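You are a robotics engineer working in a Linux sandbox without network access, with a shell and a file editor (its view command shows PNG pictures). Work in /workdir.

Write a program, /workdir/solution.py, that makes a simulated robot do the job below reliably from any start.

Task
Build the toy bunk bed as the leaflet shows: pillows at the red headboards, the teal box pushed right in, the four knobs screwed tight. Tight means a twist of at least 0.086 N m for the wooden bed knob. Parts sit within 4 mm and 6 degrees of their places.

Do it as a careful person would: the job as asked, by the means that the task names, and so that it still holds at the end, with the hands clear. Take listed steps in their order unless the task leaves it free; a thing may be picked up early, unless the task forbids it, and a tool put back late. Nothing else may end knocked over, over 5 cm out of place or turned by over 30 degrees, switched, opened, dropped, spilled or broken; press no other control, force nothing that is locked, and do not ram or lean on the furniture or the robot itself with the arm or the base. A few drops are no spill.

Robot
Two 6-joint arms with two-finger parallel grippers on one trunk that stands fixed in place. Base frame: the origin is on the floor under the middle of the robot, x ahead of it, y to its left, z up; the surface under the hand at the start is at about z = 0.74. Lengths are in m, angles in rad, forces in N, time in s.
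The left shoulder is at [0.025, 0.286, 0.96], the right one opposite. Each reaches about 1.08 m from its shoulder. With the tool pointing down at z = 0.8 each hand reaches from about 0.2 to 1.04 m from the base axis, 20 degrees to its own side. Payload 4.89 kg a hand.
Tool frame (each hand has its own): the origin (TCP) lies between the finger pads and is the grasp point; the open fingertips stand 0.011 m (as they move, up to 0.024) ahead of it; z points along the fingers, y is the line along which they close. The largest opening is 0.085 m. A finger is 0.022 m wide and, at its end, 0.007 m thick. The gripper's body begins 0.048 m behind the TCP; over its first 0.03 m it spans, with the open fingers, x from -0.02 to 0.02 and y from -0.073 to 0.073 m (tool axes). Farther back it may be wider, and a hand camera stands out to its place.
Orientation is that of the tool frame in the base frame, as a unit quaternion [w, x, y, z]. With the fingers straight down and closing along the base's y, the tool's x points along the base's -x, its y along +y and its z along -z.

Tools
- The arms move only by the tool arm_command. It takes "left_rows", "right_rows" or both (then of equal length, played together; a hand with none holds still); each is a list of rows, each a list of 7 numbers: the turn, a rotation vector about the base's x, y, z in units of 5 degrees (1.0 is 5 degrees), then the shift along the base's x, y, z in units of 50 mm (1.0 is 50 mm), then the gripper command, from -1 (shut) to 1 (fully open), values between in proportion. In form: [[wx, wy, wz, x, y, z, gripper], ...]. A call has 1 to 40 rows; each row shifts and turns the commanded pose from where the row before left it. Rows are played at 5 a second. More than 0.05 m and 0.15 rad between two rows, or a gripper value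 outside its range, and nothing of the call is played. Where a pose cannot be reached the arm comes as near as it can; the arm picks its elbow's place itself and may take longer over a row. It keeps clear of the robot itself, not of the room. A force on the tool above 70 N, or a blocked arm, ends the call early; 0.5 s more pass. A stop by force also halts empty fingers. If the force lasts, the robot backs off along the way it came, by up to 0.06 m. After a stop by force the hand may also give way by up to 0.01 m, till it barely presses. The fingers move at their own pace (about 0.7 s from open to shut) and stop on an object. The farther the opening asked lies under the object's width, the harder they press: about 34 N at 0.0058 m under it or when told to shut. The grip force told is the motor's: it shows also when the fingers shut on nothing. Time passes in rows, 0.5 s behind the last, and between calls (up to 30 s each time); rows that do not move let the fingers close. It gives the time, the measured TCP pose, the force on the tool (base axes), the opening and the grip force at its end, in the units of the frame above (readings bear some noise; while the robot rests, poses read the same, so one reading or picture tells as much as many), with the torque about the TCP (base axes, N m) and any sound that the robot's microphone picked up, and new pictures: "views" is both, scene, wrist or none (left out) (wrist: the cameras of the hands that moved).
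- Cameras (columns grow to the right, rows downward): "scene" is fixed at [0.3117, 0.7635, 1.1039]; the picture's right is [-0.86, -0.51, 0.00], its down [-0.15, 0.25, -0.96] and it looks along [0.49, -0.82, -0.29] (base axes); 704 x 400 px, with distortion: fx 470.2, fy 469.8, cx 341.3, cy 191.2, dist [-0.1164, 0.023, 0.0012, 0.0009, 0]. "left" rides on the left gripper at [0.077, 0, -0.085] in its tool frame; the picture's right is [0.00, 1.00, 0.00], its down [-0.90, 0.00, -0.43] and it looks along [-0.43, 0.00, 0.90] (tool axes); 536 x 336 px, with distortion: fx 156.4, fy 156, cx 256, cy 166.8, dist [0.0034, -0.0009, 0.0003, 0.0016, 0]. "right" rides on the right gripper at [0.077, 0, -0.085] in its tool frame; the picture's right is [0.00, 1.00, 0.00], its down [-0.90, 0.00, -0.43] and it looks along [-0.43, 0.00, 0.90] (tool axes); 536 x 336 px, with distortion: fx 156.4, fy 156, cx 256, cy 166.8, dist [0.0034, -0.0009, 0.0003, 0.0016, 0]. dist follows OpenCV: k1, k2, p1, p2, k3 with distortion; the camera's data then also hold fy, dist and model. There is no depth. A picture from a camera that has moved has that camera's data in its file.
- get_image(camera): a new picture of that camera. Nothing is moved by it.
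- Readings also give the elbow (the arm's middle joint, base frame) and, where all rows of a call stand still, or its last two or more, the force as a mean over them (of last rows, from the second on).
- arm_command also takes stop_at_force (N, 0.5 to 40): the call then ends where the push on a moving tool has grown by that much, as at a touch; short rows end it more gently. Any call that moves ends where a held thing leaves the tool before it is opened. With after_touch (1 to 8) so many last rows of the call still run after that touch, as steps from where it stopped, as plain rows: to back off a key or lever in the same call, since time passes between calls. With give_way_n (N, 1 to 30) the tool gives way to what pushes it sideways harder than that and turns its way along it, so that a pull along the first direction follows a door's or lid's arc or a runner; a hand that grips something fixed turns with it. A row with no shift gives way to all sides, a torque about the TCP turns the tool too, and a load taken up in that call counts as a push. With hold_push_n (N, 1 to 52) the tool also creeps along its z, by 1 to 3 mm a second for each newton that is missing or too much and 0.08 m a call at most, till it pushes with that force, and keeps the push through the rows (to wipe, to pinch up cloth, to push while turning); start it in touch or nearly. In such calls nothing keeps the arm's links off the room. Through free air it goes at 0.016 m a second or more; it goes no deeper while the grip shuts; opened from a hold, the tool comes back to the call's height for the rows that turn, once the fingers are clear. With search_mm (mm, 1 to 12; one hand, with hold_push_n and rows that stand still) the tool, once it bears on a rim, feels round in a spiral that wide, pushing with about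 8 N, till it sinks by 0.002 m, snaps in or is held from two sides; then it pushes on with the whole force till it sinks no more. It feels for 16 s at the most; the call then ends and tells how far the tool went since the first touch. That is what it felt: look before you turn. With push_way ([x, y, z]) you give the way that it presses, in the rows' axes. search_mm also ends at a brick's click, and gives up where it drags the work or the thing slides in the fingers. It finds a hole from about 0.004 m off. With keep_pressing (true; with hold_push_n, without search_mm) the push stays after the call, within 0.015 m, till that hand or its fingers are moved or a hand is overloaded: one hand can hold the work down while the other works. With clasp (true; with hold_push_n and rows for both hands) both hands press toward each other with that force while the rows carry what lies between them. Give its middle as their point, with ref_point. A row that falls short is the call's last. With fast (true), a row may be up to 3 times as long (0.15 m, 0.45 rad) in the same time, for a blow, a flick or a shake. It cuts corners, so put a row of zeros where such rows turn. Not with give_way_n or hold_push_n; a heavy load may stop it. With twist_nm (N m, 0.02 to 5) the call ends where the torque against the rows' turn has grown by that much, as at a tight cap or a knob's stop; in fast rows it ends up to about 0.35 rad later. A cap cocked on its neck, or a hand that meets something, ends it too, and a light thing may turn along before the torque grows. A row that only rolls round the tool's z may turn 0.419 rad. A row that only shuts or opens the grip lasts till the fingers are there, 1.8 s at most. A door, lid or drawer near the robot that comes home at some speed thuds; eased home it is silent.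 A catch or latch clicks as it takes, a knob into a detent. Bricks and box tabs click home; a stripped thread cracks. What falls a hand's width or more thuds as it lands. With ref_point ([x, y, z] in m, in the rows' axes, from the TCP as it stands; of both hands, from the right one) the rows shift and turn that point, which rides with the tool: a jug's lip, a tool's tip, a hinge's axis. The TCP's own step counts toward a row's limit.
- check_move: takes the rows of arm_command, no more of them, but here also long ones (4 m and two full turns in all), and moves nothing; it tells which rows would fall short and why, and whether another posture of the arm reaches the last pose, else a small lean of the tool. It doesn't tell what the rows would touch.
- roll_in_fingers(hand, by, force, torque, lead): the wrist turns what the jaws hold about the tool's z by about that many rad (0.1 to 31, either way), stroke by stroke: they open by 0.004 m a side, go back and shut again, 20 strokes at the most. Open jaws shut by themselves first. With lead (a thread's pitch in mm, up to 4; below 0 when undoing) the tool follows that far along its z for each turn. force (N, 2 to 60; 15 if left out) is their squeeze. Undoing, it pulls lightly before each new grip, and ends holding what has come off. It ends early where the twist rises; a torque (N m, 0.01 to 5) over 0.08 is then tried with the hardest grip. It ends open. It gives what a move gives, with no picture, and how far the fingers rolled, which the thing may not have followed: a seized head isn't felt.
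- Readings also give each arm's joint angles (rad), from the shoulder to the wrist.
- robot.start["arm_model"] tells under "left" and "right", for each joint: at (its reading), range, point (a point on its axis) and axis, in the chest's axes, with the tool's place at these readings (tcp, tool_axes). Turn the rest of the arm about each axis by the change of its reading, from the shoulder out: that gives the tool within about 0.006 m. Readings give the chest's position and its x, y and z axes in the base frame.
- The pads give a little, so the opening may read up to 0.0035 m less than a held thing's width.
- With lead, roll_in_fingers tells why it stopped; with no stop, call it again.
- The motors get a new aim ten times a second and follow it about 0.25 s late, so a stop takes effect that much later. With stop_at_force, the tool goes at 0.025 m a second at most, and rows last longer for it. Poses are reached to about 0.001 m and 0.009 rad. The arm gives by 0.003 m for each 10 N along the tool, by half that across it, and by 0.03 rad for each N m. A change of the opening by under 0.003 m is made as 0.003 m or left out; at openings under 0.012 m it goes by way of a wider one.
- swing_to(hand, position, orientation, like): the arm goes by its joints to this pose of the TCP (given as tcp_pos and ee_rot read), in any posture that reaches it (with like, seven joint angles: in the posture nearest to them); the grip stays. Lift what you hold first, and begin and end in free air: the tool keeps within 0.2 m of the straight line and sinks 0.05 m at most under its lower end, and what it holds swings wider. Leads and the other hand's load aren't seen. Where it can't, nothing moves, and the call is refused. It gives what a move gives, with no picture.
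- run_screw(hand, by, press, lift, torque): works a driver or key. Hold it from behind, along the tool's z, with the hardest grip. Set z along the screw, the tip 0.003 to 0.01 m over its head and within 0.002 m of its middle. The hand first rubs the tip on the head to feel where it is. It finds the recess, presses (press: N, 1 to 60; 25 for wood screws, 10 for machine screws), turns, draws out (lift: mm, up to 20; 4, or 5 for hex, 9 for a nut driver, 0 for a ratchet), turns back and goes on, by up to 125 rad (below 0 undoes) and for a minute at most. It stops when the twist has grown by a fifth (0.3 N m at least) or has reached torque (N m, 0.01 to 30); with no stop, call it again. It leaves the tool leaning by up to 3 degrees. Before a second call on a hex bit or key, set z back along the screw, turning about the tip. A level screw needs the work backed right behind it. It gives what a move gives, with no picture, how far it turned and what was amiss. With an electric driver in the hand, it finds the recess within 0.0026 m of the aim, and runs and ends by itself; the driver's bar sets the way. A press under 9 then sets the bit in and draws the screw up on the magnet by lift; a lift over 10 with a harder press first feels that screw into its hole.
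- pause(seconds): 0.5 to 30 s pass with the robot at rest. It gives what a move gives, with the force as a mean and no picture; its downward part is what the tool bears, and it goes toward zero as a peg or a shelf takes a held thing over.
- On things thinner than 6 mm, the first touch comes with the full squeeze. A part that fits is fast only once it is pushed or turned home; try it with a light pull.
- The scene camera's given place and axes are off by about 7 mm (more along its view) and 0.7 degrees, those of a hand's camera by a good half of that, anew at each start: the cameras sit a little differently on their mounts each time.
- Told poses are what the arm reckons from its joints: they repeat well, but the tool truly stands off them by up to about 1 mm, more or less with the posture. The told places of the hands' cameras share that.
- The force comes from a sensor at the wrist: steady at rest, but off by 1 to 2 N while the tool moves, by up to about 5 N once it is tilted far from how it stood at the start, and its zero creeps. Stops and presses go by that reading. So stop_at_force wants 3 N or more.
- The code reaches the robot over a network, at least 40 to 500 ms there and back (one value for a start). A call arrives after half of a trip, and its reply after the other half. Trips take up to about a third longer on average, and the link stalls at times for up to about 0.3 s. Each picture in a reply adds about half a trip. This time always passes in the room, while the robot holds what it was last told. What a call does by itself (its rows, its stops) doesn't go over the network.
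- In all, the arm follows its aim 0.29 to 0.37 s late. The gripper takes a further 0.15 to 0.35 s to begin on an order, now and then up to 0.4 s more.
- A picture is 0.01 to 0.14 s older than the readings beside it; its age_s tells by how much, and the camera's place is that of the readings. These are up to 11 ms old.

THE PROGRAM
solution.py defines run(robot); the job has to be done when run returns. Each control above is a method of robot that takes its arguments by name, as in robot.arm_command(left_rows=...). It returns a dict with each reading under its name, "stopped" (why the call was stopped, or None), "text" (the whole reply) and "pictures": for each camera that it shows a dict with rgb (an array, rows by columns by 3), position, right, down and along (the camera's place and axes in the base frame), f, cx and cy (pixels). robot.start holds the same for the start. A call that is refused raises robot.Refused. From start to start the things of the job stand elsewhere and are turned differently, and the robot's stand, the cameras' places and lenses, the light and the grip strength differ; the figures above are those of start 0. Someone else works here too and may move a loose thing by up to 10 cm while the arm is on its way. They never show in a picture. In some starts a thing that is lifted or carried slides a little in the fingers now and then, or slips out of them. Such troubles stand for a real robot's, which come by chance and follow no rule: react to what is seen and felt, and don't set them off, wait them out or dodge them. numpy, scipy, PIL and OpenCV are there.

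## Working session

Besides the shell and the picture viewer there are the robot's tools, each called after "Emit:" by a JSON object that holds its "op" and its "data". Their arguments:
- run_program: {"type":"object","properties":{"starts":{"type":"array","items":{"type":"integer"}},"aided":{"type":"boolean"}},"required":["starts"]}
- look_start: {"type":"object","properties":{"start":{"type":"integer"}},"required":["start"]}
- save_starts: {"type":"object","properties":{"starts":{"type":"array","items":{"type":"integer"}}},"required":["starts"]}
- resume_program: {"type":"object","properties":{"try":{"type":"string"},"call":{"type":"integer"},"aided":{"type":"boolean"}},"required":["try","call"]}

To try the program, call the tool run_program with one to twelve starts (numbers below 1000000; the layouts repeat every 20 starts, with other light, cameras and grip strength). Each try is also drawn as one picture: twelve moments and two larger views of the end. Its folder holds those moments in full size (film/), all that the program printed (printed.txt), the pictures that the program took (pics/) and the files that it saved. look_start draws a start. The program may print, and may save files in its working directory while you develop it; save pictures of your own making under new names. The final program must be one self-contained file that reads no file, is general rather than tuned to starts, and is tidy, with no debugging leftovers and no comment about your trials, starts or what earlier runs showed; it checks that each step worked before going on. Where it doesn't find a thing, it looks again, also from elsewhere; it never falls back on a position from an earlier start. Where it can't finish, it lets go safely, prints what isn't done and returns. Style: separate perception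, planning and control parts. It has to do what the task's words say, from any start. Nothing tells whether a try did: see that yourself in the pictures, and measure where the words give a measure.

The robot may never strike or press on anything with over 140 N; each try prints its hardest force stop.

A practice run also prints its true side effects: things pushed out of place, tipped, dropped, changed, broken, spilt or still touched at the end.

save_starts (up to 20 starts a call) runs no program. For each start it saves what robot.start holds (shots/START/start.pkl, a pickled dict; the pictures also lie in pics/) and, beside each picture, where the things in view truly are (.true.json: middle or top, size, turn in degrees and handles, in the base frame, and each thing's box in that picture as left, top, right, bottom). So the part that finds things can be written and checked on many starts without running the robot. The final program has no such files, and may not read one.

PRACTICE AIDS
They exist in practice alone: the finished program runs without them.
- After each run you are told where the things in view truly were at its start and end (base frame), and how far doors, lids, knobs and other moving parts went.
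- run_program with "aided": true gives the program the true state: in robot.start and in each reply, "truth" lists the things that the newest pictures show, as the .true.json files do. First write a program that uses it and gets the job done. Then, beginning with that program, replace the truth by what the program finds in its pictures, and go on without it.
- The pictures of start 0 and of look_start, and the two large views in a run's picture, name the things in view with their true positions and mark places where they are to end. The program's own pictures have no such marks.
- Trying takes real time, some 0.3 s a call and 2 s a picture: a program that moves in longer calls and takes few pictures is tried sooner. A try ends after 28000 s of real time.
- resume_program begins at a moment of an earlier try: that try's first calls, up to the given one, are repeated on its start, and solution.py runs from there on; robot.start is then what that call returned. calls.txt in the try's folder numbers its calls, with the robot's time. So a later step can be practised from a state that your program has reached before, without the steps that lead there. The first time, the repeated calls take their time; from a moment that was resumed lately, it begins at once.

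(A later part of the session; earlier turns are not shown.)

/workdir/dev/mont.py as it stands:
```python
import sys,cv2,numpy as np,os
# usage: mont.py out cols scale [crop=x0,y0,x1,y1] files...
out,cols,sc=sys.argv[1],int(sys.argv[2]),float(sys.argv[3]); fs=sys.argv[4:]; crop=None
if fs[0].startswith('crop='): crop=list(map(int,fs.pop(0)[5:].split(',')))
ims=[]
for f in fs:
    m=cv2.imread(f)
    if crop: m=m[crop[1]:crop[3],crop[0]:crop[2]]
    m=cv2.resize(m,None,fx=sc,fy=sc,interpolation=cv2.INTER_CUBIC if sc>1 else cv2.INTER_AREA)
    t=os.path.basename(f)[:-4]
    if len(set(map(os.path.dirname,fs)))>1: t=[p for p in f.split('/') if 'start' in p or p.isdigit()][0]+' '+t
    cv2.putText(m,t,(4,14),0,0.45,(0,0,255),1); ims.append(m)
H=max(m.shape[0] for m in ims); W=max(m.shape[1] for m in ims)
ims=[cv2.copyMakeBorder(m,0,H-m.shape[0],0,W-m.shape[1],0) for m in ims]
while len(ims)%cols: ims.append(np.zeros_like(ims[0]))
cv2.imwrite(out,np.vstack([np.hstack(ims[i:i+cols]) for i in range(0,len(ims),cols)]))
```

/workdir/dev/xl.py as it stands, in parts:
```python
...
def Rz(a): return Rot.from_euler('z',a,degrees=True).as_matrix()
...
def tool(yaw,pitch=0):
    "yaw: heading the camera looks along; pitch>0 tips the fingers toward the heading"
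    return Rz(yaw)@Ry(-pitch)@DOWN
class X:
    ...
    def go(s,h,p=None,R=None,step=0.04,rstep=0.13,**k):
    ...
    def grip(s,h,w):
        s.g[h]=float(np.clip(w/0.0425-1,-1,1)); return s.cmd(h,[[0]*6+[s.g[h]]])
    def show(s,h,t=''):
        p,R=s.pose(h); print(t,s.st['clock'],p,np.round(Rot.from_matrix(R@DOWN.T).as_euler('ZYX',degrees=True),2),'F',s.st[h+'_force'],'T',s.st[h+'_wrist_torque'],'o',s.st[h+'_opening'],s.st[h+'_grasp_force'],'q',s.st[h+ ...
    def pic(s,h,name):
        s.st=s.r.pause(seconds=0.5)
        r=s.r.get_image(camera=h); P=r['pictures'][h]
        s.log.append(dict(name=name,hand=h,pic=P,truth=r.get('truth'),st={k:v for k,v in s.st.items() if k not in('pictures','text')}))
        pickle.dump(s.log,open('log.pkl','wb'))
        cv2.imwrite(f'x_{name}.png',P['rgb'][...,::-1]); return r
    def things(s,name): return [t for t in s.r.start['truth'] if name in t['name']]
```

View /workdir/v/a.png

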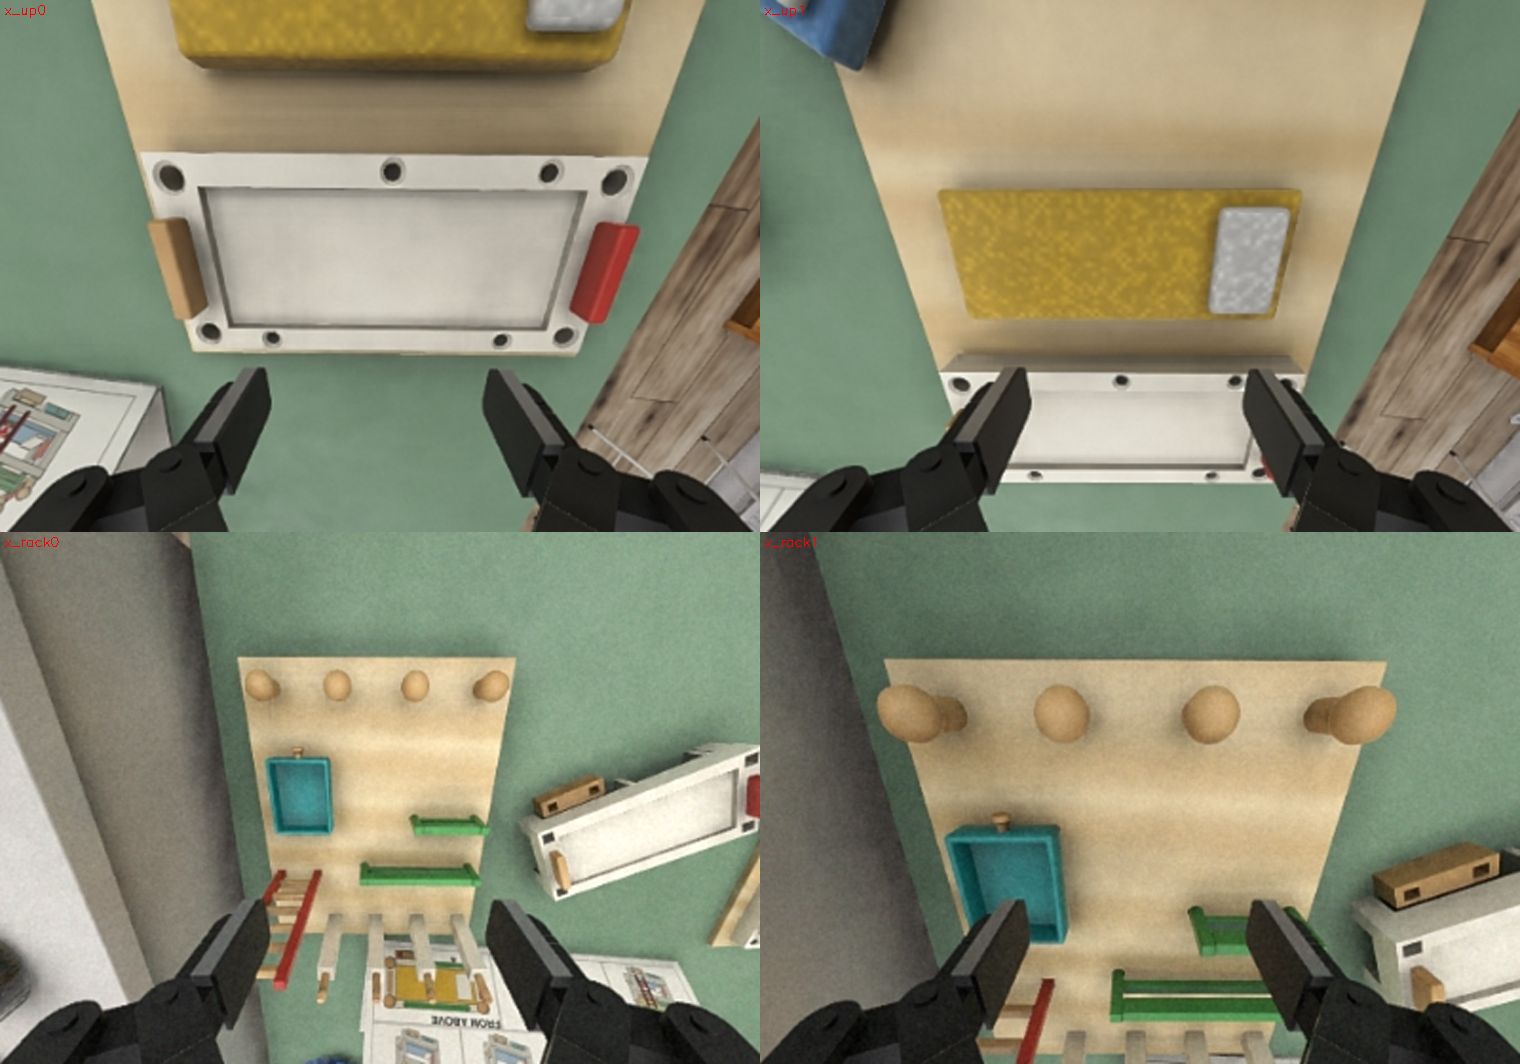

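View /workdir/v/b.png

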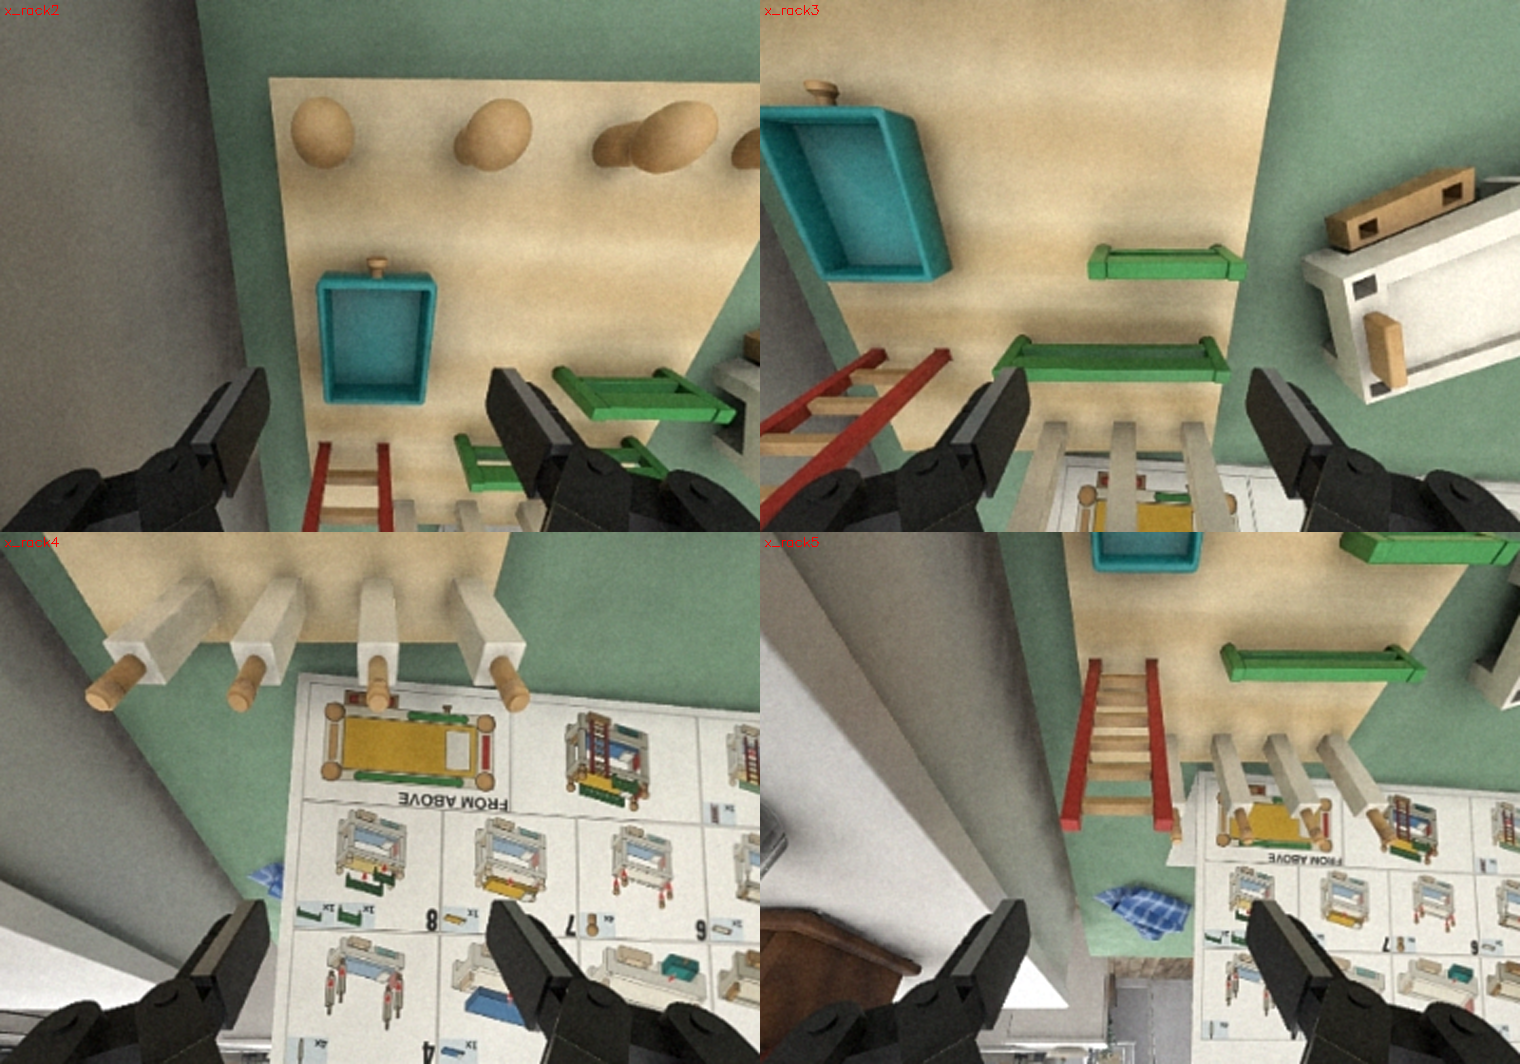

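```bash
cd /workdir; cat > dev/ba0.py <<'EOF'
import pickle,numpy as np,cv2
from scipy.optimize import least_squares
from scipy.spatial.transform import Rotation as Rot
np.set_printoptions(precision=4,suppress=True,linewidth=150)
L={l['name']:l for l in pickle.load(open('runs/003_start8/log.pkl','rb'))}
def Tcam(P):
    T=np.eye(4); T[:3,:3]=Rot.from_matrix(np.c_[P['right'],P['down'],P['along']]).as_matrix(); T[:3,3]=P['position']; return T
for n in ['low0','low1','leaf0','rack0','rack4']:
    l=L[n]; h=l['hand']; q=l['st'][h+'_ee_rot']; T=np.eye(4); T[:3,:3]=Rot.from_quat([*q[1:],q[0]]).as_matrix(); T[:3,3]=l['st'][h+'_tcp_pos']
    M=np.linalg.inv(T)@Tcam(l['pic']); print(n,q,M[:3,3],M[:3,:3].T.ravel(), l['pic']['f'],l['pic']['cx'])
obs={'low0':((0,0),{'h+-':(176,287),'h--':(551,286),'c+-':(153,270),'c--':(575,268),'r+-':(201,295),'r--':(528,294),'s+':(209,222),'s-':(332,222),'l+':(231,241),'l-':(311,241)}),
'low1':((736,0),{'h++':(987,133),'h+-':(1164,133),'h-+':(1025,467),'h--':(1141,467),'c++':(962,108),'c+-':(1190,106),'c-+':(1012,477),'c--':(1156,477),'r++':(1000,163),'r+-':(1155,162),'r-+':(1029,453),'r--':(1137,453),'s+':(1210,165),'s-':(1197,288),'l+':(1191,185),'l-':(1182,270)}),
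'low3':((0,644),{'h--':(298,781),'h-+':(475,779),'h+-':(321,1112),'h++':(436,1112),'c--':(274,755),'c-+':(502,752),'c+-':(308,1123),'c++':(450,1123),'r--':(309,810),'r-+':(464,809)}),
'low4':((736,644),{'h-+':(903,892),'h++':(1298,891),'h--':(934,1024),'h+-':(1267,1024),'c-+':(880,872),'c++':(1323,870)})}
names=sorted({k for o in obs.values() for k in o[1]})
B=np.eye(4); B[:3,:3]=Rot.from_euler('z',-62,degrees=True).as_matrix(); B[:3,3]=np.array([0.575,-0.025,0.74])+B[:3,1]*0.0085
def res(x):
    D=np.eye(4); D[:3,:3]=Rot.from_rotvec(x[:3]).as_matrix(); D[:3,3]=x[3:6]; X=x[6:].reshape(-1,3); r=[x[:3]/0.007*0.3,x[3:6]/0.003*0.3]
    for n,(o,pts) in obs.items():
        P=L[n]['pic']; T=np.linalg.inv(Tcam(P)@D)@B
        for k,uv in pts.items():
            c=T[:3,:3]@X[names.index(k)]+T[:3,3]
            u=cv2.projectPoints(c[None],np.zeros(3),np.zeros(3),np.array([[P['f'],0,P['cx']],[0,P['fy'],P['cy']],[0,0,1]]),P['dist'])[0].ravel()
            r.append(u-((np.array(uv)-o+0.5)/2.3-0.5+(100,20)))
    return np.concatenate(r)
s=least_squares(res,np.r_[np.zeros(6),np.tile([0,0,0.04],len(names))]); print(s.x[:6],np.std(s.fun))
for n,p in zip(names,s.x[6:].reshape(-1,3)): print(n,p*1000)
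EOF
python3 dev/ba0.py; python3 -c "
import pickle
for i in (0,1,5,9):
    p=pickle.load(open(f'/workdir/shots/{i}/start.pkl','rb'))['pictures']
    print([(p[c]['f'],p[c]['fy'],p[c]['cx'],p[c]['cy'],p[c]['dist'].tolist()) for c in p])
"
```

```text
low0 [-0.002, -0.242, 0.97, 0.0] [ 0.0768  0.0003 -0.0845] [ 0.0003  1.      0.0019 -0.9024  0.0011 -0.4308 -0.4308 -0.0016  0.9024] 156.4 256.0
low1 [0.001, 0.857, -0.515, 0.0] [ 0.0767 -0.0001 -0.0843] [ 0.0006  1.      0.0002 -0.9023  0.0006 -0.431  -0.431   0.0001  0.9023] 156.4 256.0
leaf0 [0.298, 0.001, 0.954, 0.001] [ 0.0769  0.0003 -0.0844] [ 0.0001  1.      0.0011 -0.9024  0.0005 -0.431  -0.431  -0.0009  0.9024] 156.4 256.0
rack0 [0.0, -0.025, 1.0, -0.002] [ 0.0768  0.0008 -0.0839] [ 0.0012  1.     -0.0001 -0.9026  0.001  -0.4304 -0.4304  0.0006  0.9026] 156.4 256.0
rack4 [0.259, -0.025, 0.966, 0.006] [ 0.077   0.0011 -0.0836] [-0.0005  1.      0.0016 -0.9026  0.0002 -0.4304 -0.4304 -0.0017  0.9026] 156.4 256.0
[ 0.0004 -0.0006 -0.0001 -0.0016  0.0007  0.0001] 0.2450674336638705
c++ [96.3135 44.5269 42.1389]
c+- [ 96.8389 -42.3958  42.3259]
c-+ [-96.6131  44.3299  41.3139]
c-- [-95.9773 -43.2072  41.7482]
h++ [87.942  35.7318 41.8487]
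h+- [ 88.0748 -33.7857  41.8584]
h-+ [-87.8161  35.4311  41.8948]
h-- [-87.4678 -34.3122  41.693 ]
l+ [ 67.8419 -51.5368  18.593 ]
l- [ 26.9837 -51.5284  19.1894]
r++ [ 75.3019 -18.0004 252.2437]
r+- [ 77.5417 -30.4549  41.8826]
r-+ [-76.9629  32.3837  41.2409]
r-- [-76.9199 -30.8522  41.8413]
s+ [ 76.9099 -60.1154  17.9821]
s- [ 16.4214 -60.7429  17.6475]
[(470.2, 469.8, 341.3, 191.2, [-0.1164, 0.023, 0.0012, 0.0009, 0.0]), (156.4, 156.0, 256.0, 166.8, [0.0034, -0.0009, 0.0003, 0.0016, 0.0]), (156.4, 156.0, 256.0, 166.8, [0.0034, -0.0009, 0.0003, 0.0016, 0.0])]
[(510.2, 509.7, 341.3, 191.2, [-0.1164, 0.023, 0.0012, 0.0009, 0.0]), (156.4, 156.0, 256.0, 166.8, [0.0034, -0.0009, 0.0003, 0.0016, 0.0]), (156.4, 156.0, 256.0, 166.8, [0.0034, -0.0009, 0.0003, 0.0016, 0.0])]
[(474.0, 473.6, 341.3, 191.2, [-0.1164, 0.023, 0.0012, 0.0009, 0.0]), (156.4, 156.0, 256.0, 166.8, [0.0034, -0.0009, 0.0003, 0.0016, 0.0]), (156.4, 156.0, 256.0, 166.8, [0.0034, -0.0009, 0.0003, 0.0016, 0.0])]
[(508.8, 508.4, 341.3, 191.2, [-0.1164, 0.023, 0.0012, 0.0009, 0.0]), (156.4, 156.0, 256.0, 166.8, [0.0034, -0.0009, 0.0003, 0.0016, 0.0]), (156.4, 156.0, 256.0, 166.8, [0.0034, -0.0009, 0.0003, 0.0016, 0.0])]
```

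```bash
cd /workdir; cat > solution.py <<'EOF'
import sys; sys.path.insert(0,'/workdir/dev')
from xl import *
np.set_printoptions(precision=4,suppress=True)
def run(robot):
    x=X(robot)
    lb=x.things('lower')[0]; yaw=lb['yaw']; B=Rz(yaw); c=np.array(lb['centre'])+B[:,1]*0.0085; c[2]=0.74
    h='left'
    x.go('right',[0.45,-0.35,1.1],tool(0))
    x.go(h,c+[0,0,0.25],tool(yaw+90))
    x.go(h,c+B@[0,-0.0,0.12],tool(yaw+90,55))
    x.go(h,c+B@[0,-0.02,0.07],tool(yaw+90,60)); x.pic(h,'front0')
    x.go(h,c+B@[-0.02,0.0,0.07],tool(yaw+90,65)); x.pic(h,'front1')
    x.go(h,c+B@[0,-0.02,0.16],tool(yaw+90,50))
    x.go(h,c+B@[0,0,0.2],tool(yaw,50))
    x.go(h,c+B@[-0.06,0,0.1],tool(yaw,65)); x.pic(h,'head0')
    x.go(h,c+B@[-0.06,0,0.25],tool(yaw,65))
    # left camera looks horizontally at the show point
    S=np.array([0.42,-0.08,1.0])
    x.go(h,S+[0,0.13,0.04],tool(-90,75)); x.show(h)
    r='right'
    x.go(r,S,tool(0)); x.pic(h,'g_side'); x.pic(r,'g_self85')
    x.go(r,S,tool(-90)); x.pic(h,'g_front85')
    x.grip(r,0.035); x.pic(h,'g_front35'); x.pic(r,'g_self35')
    x.grip(r,0.012); x.pic(h,'g_front12'); x.pic(r,'g_self12'); x.show(r)
    x.go(r,S,tool(0)); x.pic(h,'g_side12')
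    x.go(h,S+[0,0.09,-0.04],tool(-90,80))
    def demo(t,name,dz,w,a,off=(0,0,0),sz=0):
        p=np.array(t['centre'])+Rz(t['yaw'])@off; p[2]=dz; R=tool(t['yaw']+a)
        x.grip(r,w); x.go(r,[p[0],p[1],1.0],R); x.go(r,p); x.show(r,name+' at')
        x.grip(r,0); x.show(r,' shut'); x.pic(r,name+'_held0')
        for k in range(3): x.go(r,p+[0,0,0.003*(k+1)]); x.show(r,' pull')
        x.go(r,[p[0],p[1],1.0+sz]); x.go(r,S+[0,0,sz],tool(0)); x.pic(r,name+'_held1'); x.show(r,' up'); x.pic(h,name+'_a')
        x.go(r,S+[0,0,sz],tool(60)); x.pic(h,name+'_b')
        x.go(r,[p[0],p[1],1.0+sz],R); x.go(r,p+[0,0,0.025],R); x.go(r,p-[0,0,0.002],R,stop_at_force=15); x.show(r,' back')
        x.grip(r,w); x.go(r,[p[0],p[1],1.0])
    demo(x.things('post')[0],'post',0.836,0.035,90,sz=0.02)
    demo(x.things('short')[0],'short',0.797,0.03,0,sz=-0.02)
    demo(x.things('ladder')[0],'ladder',0.895,0.07,90,sz=0.06)
    demo(x.things('knob')[1],'knob',0.791,0.04,90)
    demo(x.things('box')[0],'box',0.785,0.075,90,(0,0.005,0),sz=-0.02)
EOF
```

```text
(no output)
```

Emit:
{"op": "run_program", "data": {"starts": [8], "aided": true}}

```text
start 8: the program ran to its end; ended at 218 s after 153 calls; force stops 0; side effects: none; picture: runs/004_start8/film.png
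truly, at the start (base frame, m): lower toy bunk middle [0.575, -0.025, 0.779], turned -62.0 degrees; upper toy bunk middle [0.679, 0.27, 0.765], turned -83.0 degrees; blue toy mattress middle [0.444, 0.167, 0.759], turned 150.0 degrees; yellow toy mattress middle [0.579, 0.258, 0.76], turned -83.0 degrees; toy bed post middle [0.712, -0.178, 0.81], turned -87.0 degrees; toy bed post middle [0.714, -0.226, 0.81], turned -87.0 degrees; toy bed post middle [0.717, -0.274, 0.81], turned -87.0 degrees; toy bed post middle [0.719, -0.322, 0.81], turned -87.0 degrees; long guard rail middle [0.643, -0.234, 0.775], turned -87.0 degrees; short guard rail middle [0.586, -0.212, 0.775], turned -87.0 degrees; toy ladder middle [0.659, -0.362, 0.83], turned -87.0 degrees; toy bed box middle [0.564, -0.353, 0.773], turned -87.0 degrees; wooden bed knob middle [0.469, -0.197, 0.782], turned -87.0 degrees; wooden bed knob middle [0.471, -0.257, 0.782], turned -87.0 degrees; wooden bed knob middle [0.474, -0.317, 0.782], turned -87.0 degrees; wooden bed knob middle [0.477, -0.377, 0.782], turned -87.0 degrees
truly, at the end (base frame, m): lower toy bunk middle [0.507, -0.049, 0.779], turned -62.0 degrees; upper toy bunk middle [0.679, 0.27, 0.765], turned -83.0 degrees; blue toy mattress middle [0.444, 0.167, 0.759], turned 150.0 degrees; yellow toy mattress middle [0.579, 0.258, 0.76], turned -83.0 degrees; toy bed post middle [0.712, -0.178, 0.81], turned -87.0 degrees; toy bed post middle [0.713, -0.226, 0.81], turned -87.0 degrees; toy bed post middle [0.716, -0.274, 0.81], turned -87.0 degrees; toy bed post middle [0.718, -0.322, 0.81], turned -87.0 degrees; long guard rail middle [0.642, -0.234, 0.775], turned -87.0 degrees; short guard rail middle [0.585, -0.212, 0.775],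 turned -87.0 degrees; toy ladder middle [0.658, -0.361, 0.83], turned -87.0 degrees; toy bed box middle [0.563, -0.354, 0.773], turned -87.0 degrees; wooden bed knob middle [0.468, -0.198, 0.782], turned -87.0 degrees; wooden bed knob middle [0.47, -0.257, 0.782], turned -87.0 degrees; wooden bed knob middle [0.474, -0.318, 0.782], turned -87.0 degrees; wooden bed knob middle [0.477, -0.378, 0.782], turned -87.0 degrees
7, 0.014] {}
 pull 162.1 [ 0.4711 -0.2572  0.7938] [2.98 0.11 0.23] F [-0.3, 1.1, 0.1] T [-0.18, -0.03, 0.0] o 0.0211 43.6 q [0.066, 0.274, 0.0, 2.313, 2.585, 1.567, 0.014] {}
 pull 163.1 [ 0.4709 -0.2572  0.797 ] [2.98 0.11 0.23] F [0.3, 0.5, 1.0] T [-0.07, 0.06, -0.02] o 0.0211 43.9 q [0.066, 0.265, 0.0, 2.311, 2.574, 1.567, 0.014] {}
 pull 164.1 [ 0.4709 -0.2571  0.8001] [2.98 0.11 0.23] F [0.3, -0.1, 0.9] T [0.0, 0.06, -0.01] o 0.0211 44.0 q [0.068, 0.257, 0.0, 2.309, 2.564, 1.567, 0.014] {}
 up 168.9 [ 0.4198 -0.0794  1.    ] [ 0.   -0.34 -0.11] F [-0.3, -0.2, 1.0] T [0.02, -0.05, 0.0] o 0.0211 43.9 q [0.485, 0.026, 0.0, 1.92, 1.951, 1.574, 0.485] {}
  stopped: stopped in row 1 (right hand): the force on the tool changed by as much as was asked; the commanded pose now lies on the row's line, as far along as the tool got
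 back 181.1 [ 0.4706 -0.2573  0.7911] [ 2.75  0.13 -0.46] F [-0.4, 0.1, 1.0] T [-0.02, -0.05, 0.01] o 0.0211 43.9 q [0.073, 0.281, 0.0, 2.314, 2.594, 1.578, 0.024] {'stopped': "stopped in row 1 (right hand): the force on the tool changed by as much as was asked; the commanded pose now lies on the row's line, as far along as the tool got", 'stopped in row 1 (right hand)': "the force on the tool changed by as much as was asked; the commanded pose now lies on the row's line, as far along as the tool got"}
box at 189.8 [ 0.5689 -0.3528  0.7845] [ 3.32 -0.01  0.23] F [0.0, 0.6, 0.9] T [-0.1, 0.02, 0.0] o 0.0749 0.1 q [-0.134, 0.417, 0.0, 2.119, 2.534, 1.567, -0.192] {}
 shut 192.0 [ 0.5689 -0.3528  0.7846] [ 3.32 -0.01  0.23] F [0.2, 0.4, 1.0] T [-0.09, 0.04, 0.01] o 0.056 43.4 q [-0.134, 0.415, 0.0, 2.119, 2.534, 1.567, -0.192] {}
 pull 194.5 [ 0.5689 -0.3531  0.7876] [ 3.32 -0.01  0.23] F [-0.1, 0.5, 0.9] T [-0.08, 0.0, -0.02] o 0.056 42.5 q [-0.134, 0.41, 0.0, 2.117, 2.527, 1.567, -0.192] {}
 pull 195.5 [ 0.5689 -0.353   0.7914] [ 3.32 -0.01  0.23] F [0.2, 0.3, 0.3] T [-0.06, 0.04, 0.0] o 0.056 42.9 q [-0.134, 0.401, 0.0, 2.115, 2.517, 1.567, -0.192] {}
 pull 196.5 [ 0.5687 -0.3523  0.7943] [ 3.32 -0.12  0.23] F [0.6, 0.2, 0.6] T [-0.04, 0.11, -0.01] o 0.056 43.5 q [-0.133, 0.394, 0.0, 2.115, 2.51, 1.567, -0.19] {}
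 up 201.9 [ 0.4194 -0.0804  0.9803] [-0.23  0.23  0.11] F [0.0, -0.2, 0.2] T [0.02, -0.01, 0.0] o 0.056 43.7 q [0.482, 0.047, 0.0, 1.951, 1.995, 1.567, 0.483] {}
 back 214.1 [ 0.5689 -0.3534  0.7845] [ 3.32 -0.11 -0.12] F [-0.2, 0.1, 4.5] T [-0.03, 0.19, 0.03] o 0.056 43.4 q [-0.133, 0.415, 0.0, 2.121, 2.538, 1.573, -0.19] {}
```

```bash
cd /workdir/runs/004_start8; python3 ../../dev/mont.py ../../v/a.png 2 1.9 crop=60,20,460,280 x_front0.png x_front1.png x_head0.png x_g_self12.png;  python3 ../../dev/mont.py ../../v/b.png 2 2.4 crop=110,40,410,300 x_g_side.png x_g_front*.png
```

```text
(no output)
```

View /workdir/v/a.png

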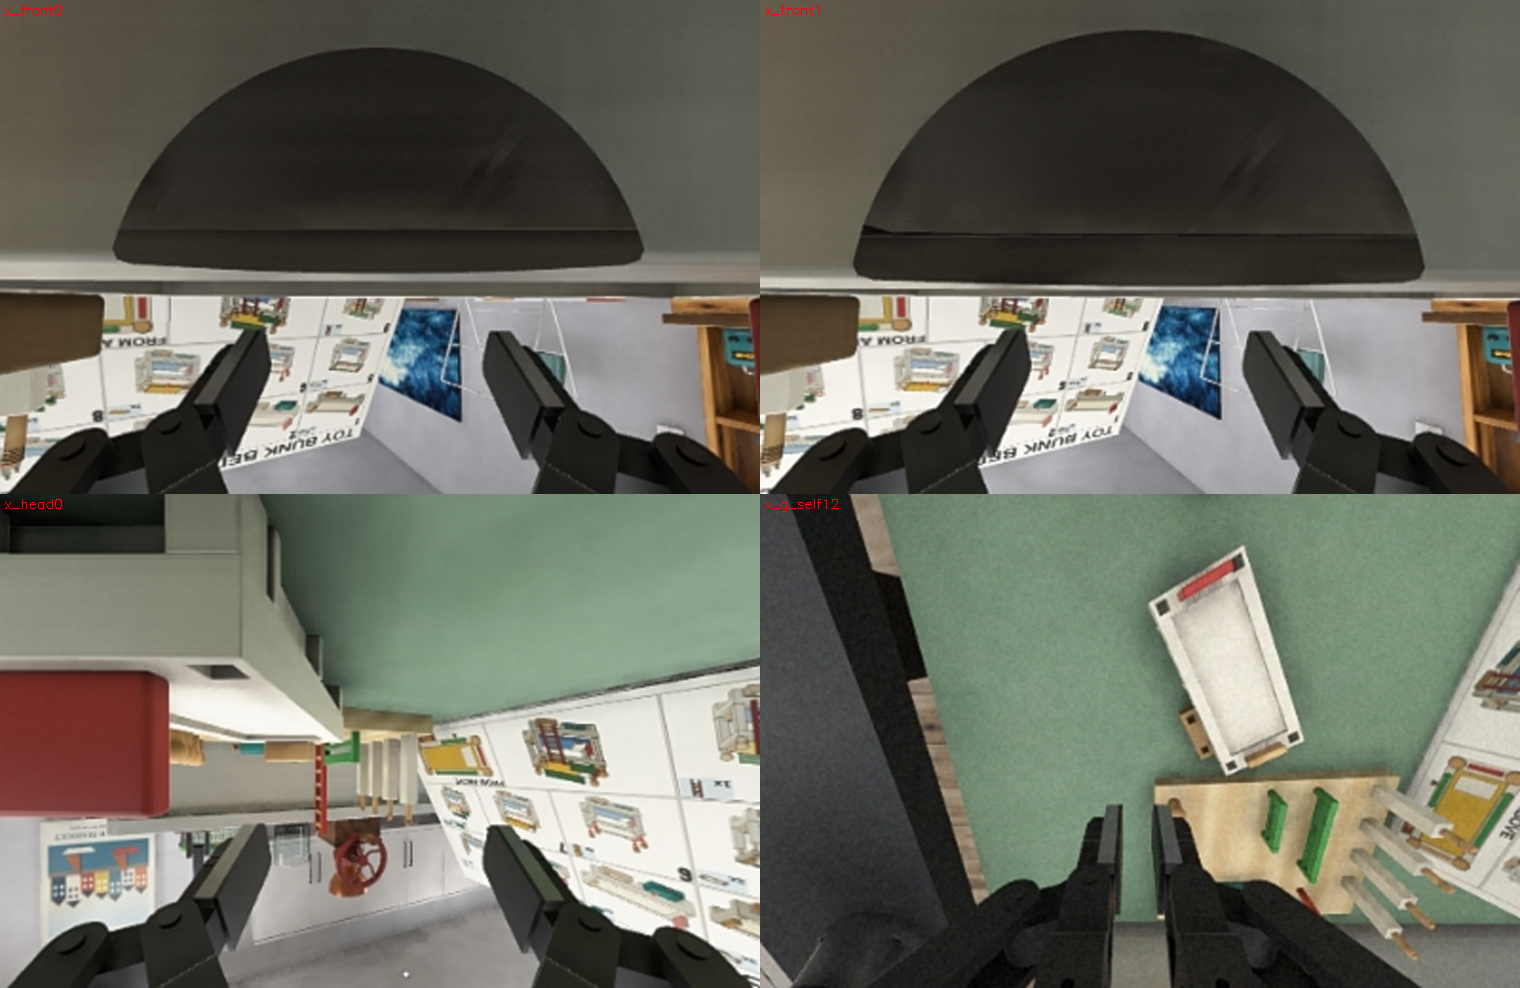

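```bash
cd /workdir/runs/004_start8; cut -c1-130 printed.txt | head -32; ls film; python3 - <<'EOF'
import pickle
for l in pickle.load(open('log.pkl','rb'))[:6]:
    print(l['name'],l['st']['clock'],l['st']['left_tcp_pos'],l['st']['left_force'],l['pic']['position'],[(t['centre'],t['yaw'],t['tilt']) for t in l['truth'] if 'lower' in t['name']])
EOF
```

```text
 21.8 [0.4199 0.0512 1.0388] [-88.89 -74.94  -0.64] F [1.6, -0.5, 2.4] T [0.42, 0.04, -0.24] o 0.0851 0.0 q [0.003, -0.019, 0.0, 2
 40.9 [ 0.4201 -0.0804  1.0001] [-90.   0.   0.] F [0.1, 0.1, 0.4] T [-0.03, 0.02, 0.0] o 0.0125 0.1 q [0.482, 0.026, 0.0, 1.916, 
post at 53.2 [ 0.7134 -0.1782  0.8506] [ 2.76 -0.63 -2.19] F [-1.3, 2.1, 30.1] T [-1.47, -0.14, -0.06] o 0.0358 2.2 q [0.175, 0.63
 shut 54.9 [ 0.7119 -0.1782  0.8372] [ 3.32  0.12 -0.34] F [-0.5, 0.3, 5.5] T [-0.2, -0.05, 0.02] o 0.016 43.8 q [0.162, 0.653, 0.
 pull 57.3 [ 0.7121 -0.1781  0.8372] [ 3.32  0.24 -0.22] F [-0.8, 0.9, 3.5] T [-0.21, -0.05, 0.02] o 0.016 44.2 q [0.162, 0.653, 0
 pull 58.4 [ 0.712  -0.1781  0.8421] [ 3.32  0.23 -0.11] F [-0.1, 0.2, 0.2] T [-0.03, 0.0, 0.0] o 0.016 43.8 q [0.162, 0.646, 0.0,
 pull 59.4 [ 0.7116 -0.1773  0.845 ] [ 3.32  0.24 -0.22] F [0.1, -0.4, 0.6] T [-0.03, 0.02, -0.01] o 0.016 44.4 q [0.164, 0.642, 0
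 up 64.8 [ 0.42   -0.0797  1.0196] [-0.23  0.    0.  ] F [-0.3, -0.4, 0.1] T [0.05, -0.04, 0.0] o 0.016 43.6 q [0.483, 0.012, 0.0,
 back 76.7 [ 0.7122 -0.1781  0.8371] [ 2.75 -0.33 -0.47] F [1.1, 1.6, 6.5] T [-0.27, 0.01, 0.02] o 0.016 42.7 q [0.164, 0.651, 0.0
short at 87.3 [ 0.5864 -0.2117  0.7972] [-86.68   0.08  -0.08] F [0.6, -0.1, 1.1] T [0.0, 0.09, 0.01] o 0.0294 0.2 q [0.138, 0.478
 shut 89.0 [ 0.5866 -0.2117  0.7974] [-86.76   0.16   0.  ] F [1.4, 0.5, 0.8] T [-0.05, -0.02, -0.03] o 0.008 43.8 q [0.138, 0.476
 pull 91.4 [ 0.5856 -0.2118  0.7994] [-86.92  -0.     0.16] F [2.0, 1.0, -0.3] T [-0.11, -0.18, -0.08] o 0.008 44.1 q [0.138, 0.47
 pull 92.5 [ 0.5857 -0.212   0.8034] [-86.76   0.08  -0.08] F [0.1, 0.6, 0.7] T [-0.09, -0.01, 0.0] o 0.008 43.5 q [0.136, 0.464, 
 pull 93.5 [ 0.586  -0.2125  0.8063] [-86.76   0.16   0.  ] F [-0.8, 0.7, 0.3] T [-0.11, -0.09, 0.0] o 0.008 43.6 q [0.136, 0.459,
 up 99.7 [ 0.42   -0.08    0.9793] [-0.12 -0.23  0.34] F [0.2, -0.1, 0.7] T [0.03, 0.04, 0.0] o 0.008 43.8 q [0.48, 0.044, 0.0, 1.
 back 113.9 [ 0.5857 -0.212   0.7973] [-86.68  -0.16  -0.  ] F [0.1, -0.9, 5.7] T [0.11, 0.05, -0.01] o 0.008 43.8 q [0.138, 0.478
ladder at 124.3 [ 0.6592 -0.3625  0.8951] [2.52 0.46 0.01] F [0.4, 0.3, 1.0] T [-0.06, 0.09, 0.01] o 0.0701 0.1 q [-0.129, 0.387, 
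 shut 126.6 [ 0.6591 -0.3625  0.8952] [2.64 0.34 0.01] F [-0.4, 0.0, 1.5] T [-0.01, -0.05, 0.01] o 0.048 43.7 q [-0.129, 0.387, 0.
 pull 129.1 [ 0.6591 -0.3617  0.8978] [ 2.63  0.35 -0.11] F [-0.1, -0.9, 0.6] T [-0.06, 0.05, 0.01] o 0.048 43.8 q [-0.126, 0.386,
 pull 130.1 [ 0.6592 -0.3616  0.9007] [ 2.63  0.35 -0.11] F [-0.4, -0.9, 0.4] T [0.03, -0.03, -0.01] o 0.048 43.7 q [-0.127, 0.382
 pull 131.1 [ 0.6587 -0.3627  0.9041] [2.64 0.34 0.01] F [0.1, 0.4, 1.2] T [-0.07, 0.02, 0.01] o 0.048 43.7 q [-0.129, 0.375, 0.0,
 up 136.7 [ 0.4202 -0.0795  1.0604] [ 0.11 -0.23 -0.  ] F [-0.7, 0.0, 0.2] T [0.01, -0.08, -0.01] o 0.048 43.7 q [0.485, -0.016, 0
 back 148.9 [ 0.6592 -0.3621  0.8953] [2.98 0.11 0.12] F [-0.6, -0.4, 5.4] T [-0.11, 0.2, 0.01] o 0.048 43.7 q [-0.129, 0.387, 0.0
knob at 158.0 [ 0.471  -0.2571  0.7911] [2.98 0.22 0.23] F [0.3, 0.3, 1.0] T [-0.05, 0.06, 0.0] o 0.0397 0.0 q [0.066, 0.281, 0.0,
 shut 159.6 [ 0.4709 -0.2571  0.7913] [2.98 0.11 0.23] F [-0.1, 0.3, 1.1] T [-0.06, 0.0, -0.01] o 0.0211 43.5 q [0.066, 0.281, 0.0
 pull 162.1 [ 0.4711 -0.2572  0.7938] [2.98 0.11 0.23] F [-0.3, 1.1, 0.1] T [-0.18, -0.03, 0.0] o 0.0211 43.6 q [0.066, 0.274, 0.0
 pull 163.1 [ 0.4709 -0.2572  0.797 ] [2.98 0.11 0.23] F [0.3, 0.5, 1.0] T [-0.07, 0.06, -0.02] o 0.0211 43.9 q [0.066, 0.265, 0.0
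 pull 164.1 [ 0.4709 -0.2571  0.8001] [2.98 0.11 0.23] F [0.3, -0.1, 0.9] T [0.0, 0.06, -0.01] o 0.0211 44.0 q [0.068, 0.257, 0.0,
 up 168.9 [ 0.4198 -0.0794  1.    ] [ 0.   -0.34 -0.11] F [-0.3, -0.2, 1.0] T [0.02, -0.05, 0.0] o 0.0211 43.9 q [0.485, 0.026, 0.
  stopped: stopped in row 1 (right hand): the force on the tool changed by as much as was asked; the commanded pose now lies on th
 back 181.1 [ 0.4706 -0.2573  0.7911] [ 2.75  0.13 -0.46] F [-0.4, 0.1, 1.0] T [-0.02, -0.05, 0.01] o 0.0211 43.9 q [0.073, 0.281,
box at 189.8 [ 0.5689 -0.3528  0.7845] [ 3.32 -0.01  0.23] F [0.0, 0.6, 0.9] T [-0.1, 0.02, 0.0] o 0.0749 0.1 q [-0.134, 0.417, 0.
00_0s.png
01_17s.png
02_36s.png
03_51s.png
04_69s.png
05_87s.png
06_104s.png
07_124s.png
08_147s.png
09_166s.png
10_194s.png
11_218s.png
front0 8.0 [0.5655, -0.0308, 0.8095] [3.1, 1.2, -1.8] [ 0.4669 -0.0829  0.785 ] [([0.507, -0.049, 0.779], -62.0, 0)]
front1 10.5 [0.5653, -0.03, 0.8095] [3.5, 1.5, -1.7] [ 0.4668 -0.0817  0.7841] [([0.507, -0.049, 0.779], -62.0, 0)]
head0 18.2 [0.5542, 0.0313, 0.8399] [1.4, -0.3, 2.8] [0.5035 0.128  0.8055] [([0.507, -0.049, 0.779], -62.0, 0)]
g_side 25.4 [0.4197, 0.0508, 1.039] [1.3, -0.2, 2.3] [0.4189 0.1529 0.9868] [([0.507, -0.049, 0.779], -62.0, 0)]
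g_self85 26.8 [0.4197, 0.0509, 1.039] [1.5, -0.3, 2.3] [ 0.343  -0.0798  1.0837] [([0.507, -0.049, 0.779], -62.0, 0)]
g_front85 31.7 [0.4197, 0.0508, 1.039] [1.5, -0.2, 2.3] [0.4189 0.1529 0.9868] [([0.507, -0.049, 0.779], -62.0, 0)]
```

View /workdir/v/b.png

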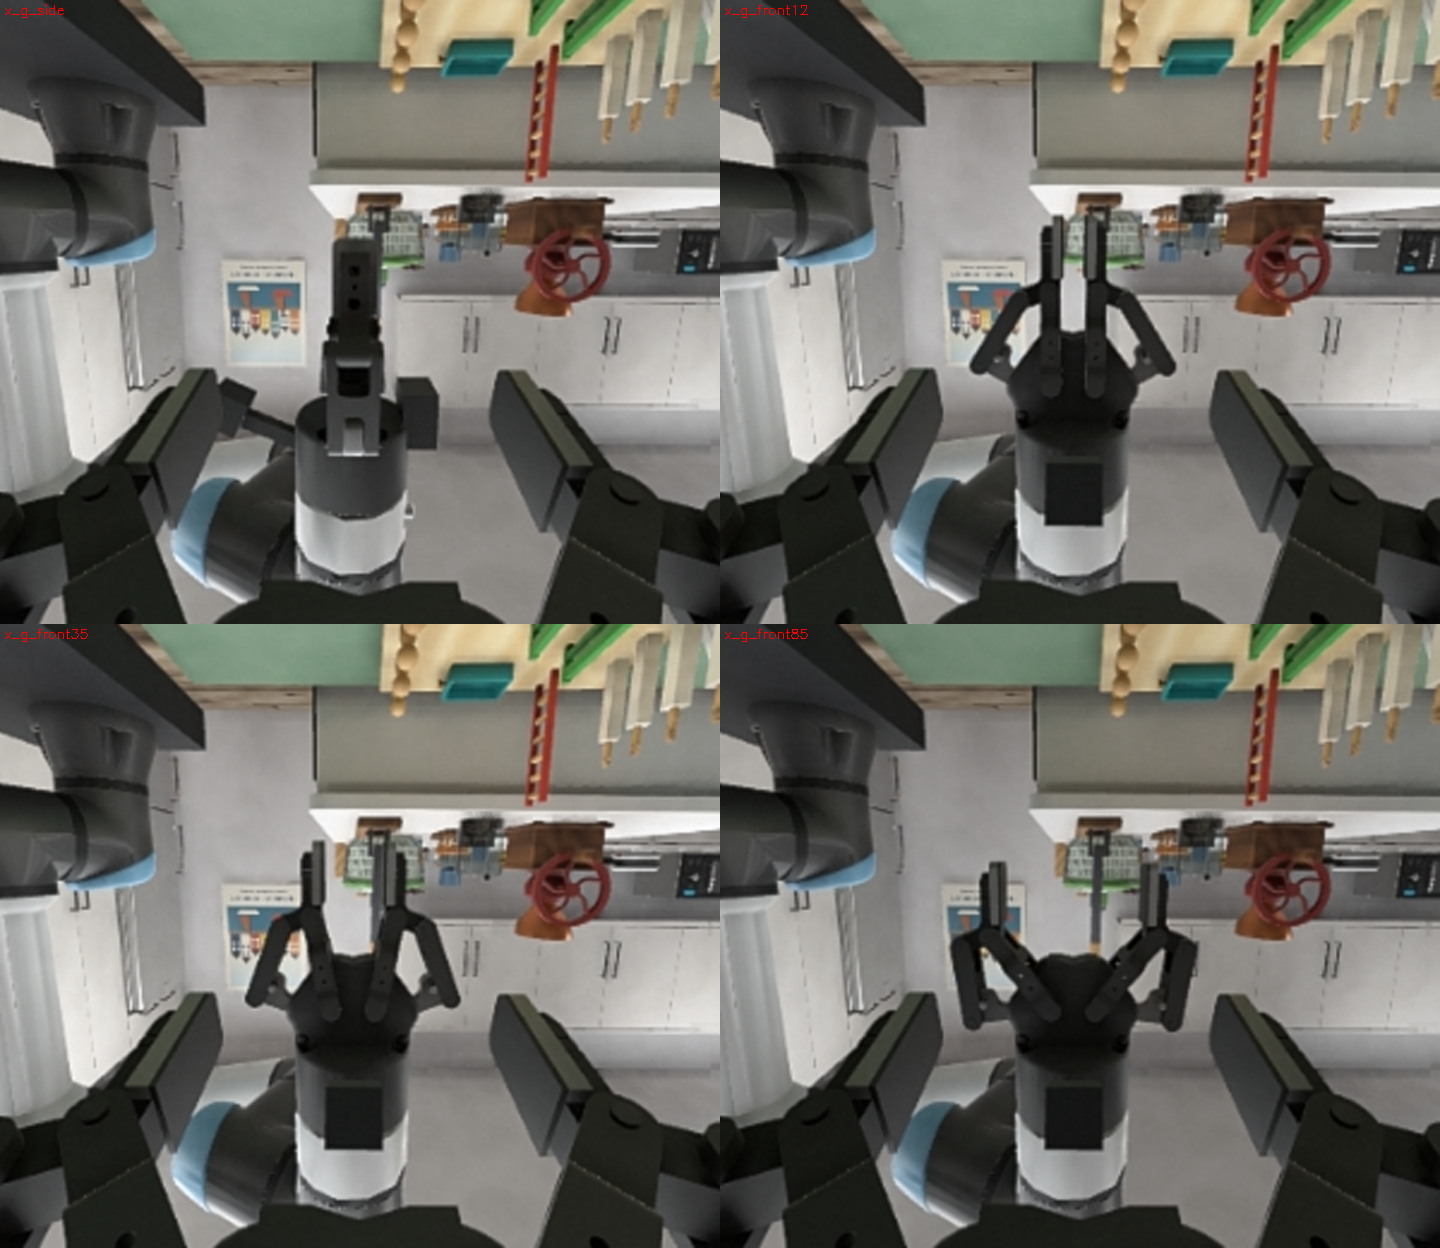

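```bash
cd /workdir/runs/004_start8; python3 ../../dev/mont.py ../../v/a.png 5 2.5 crop=196,0,316,230 x_{post,short,ladder,knob,box}_a.png x_{post,short,ladder,knob,box}_b.png;  python3 ../../dev/mont.py ../../v/b.png 5 2.5 crop=196,100,316,300 x_{post,short,ladder,knob,box}_held1.png
```

```text
(no output)
```

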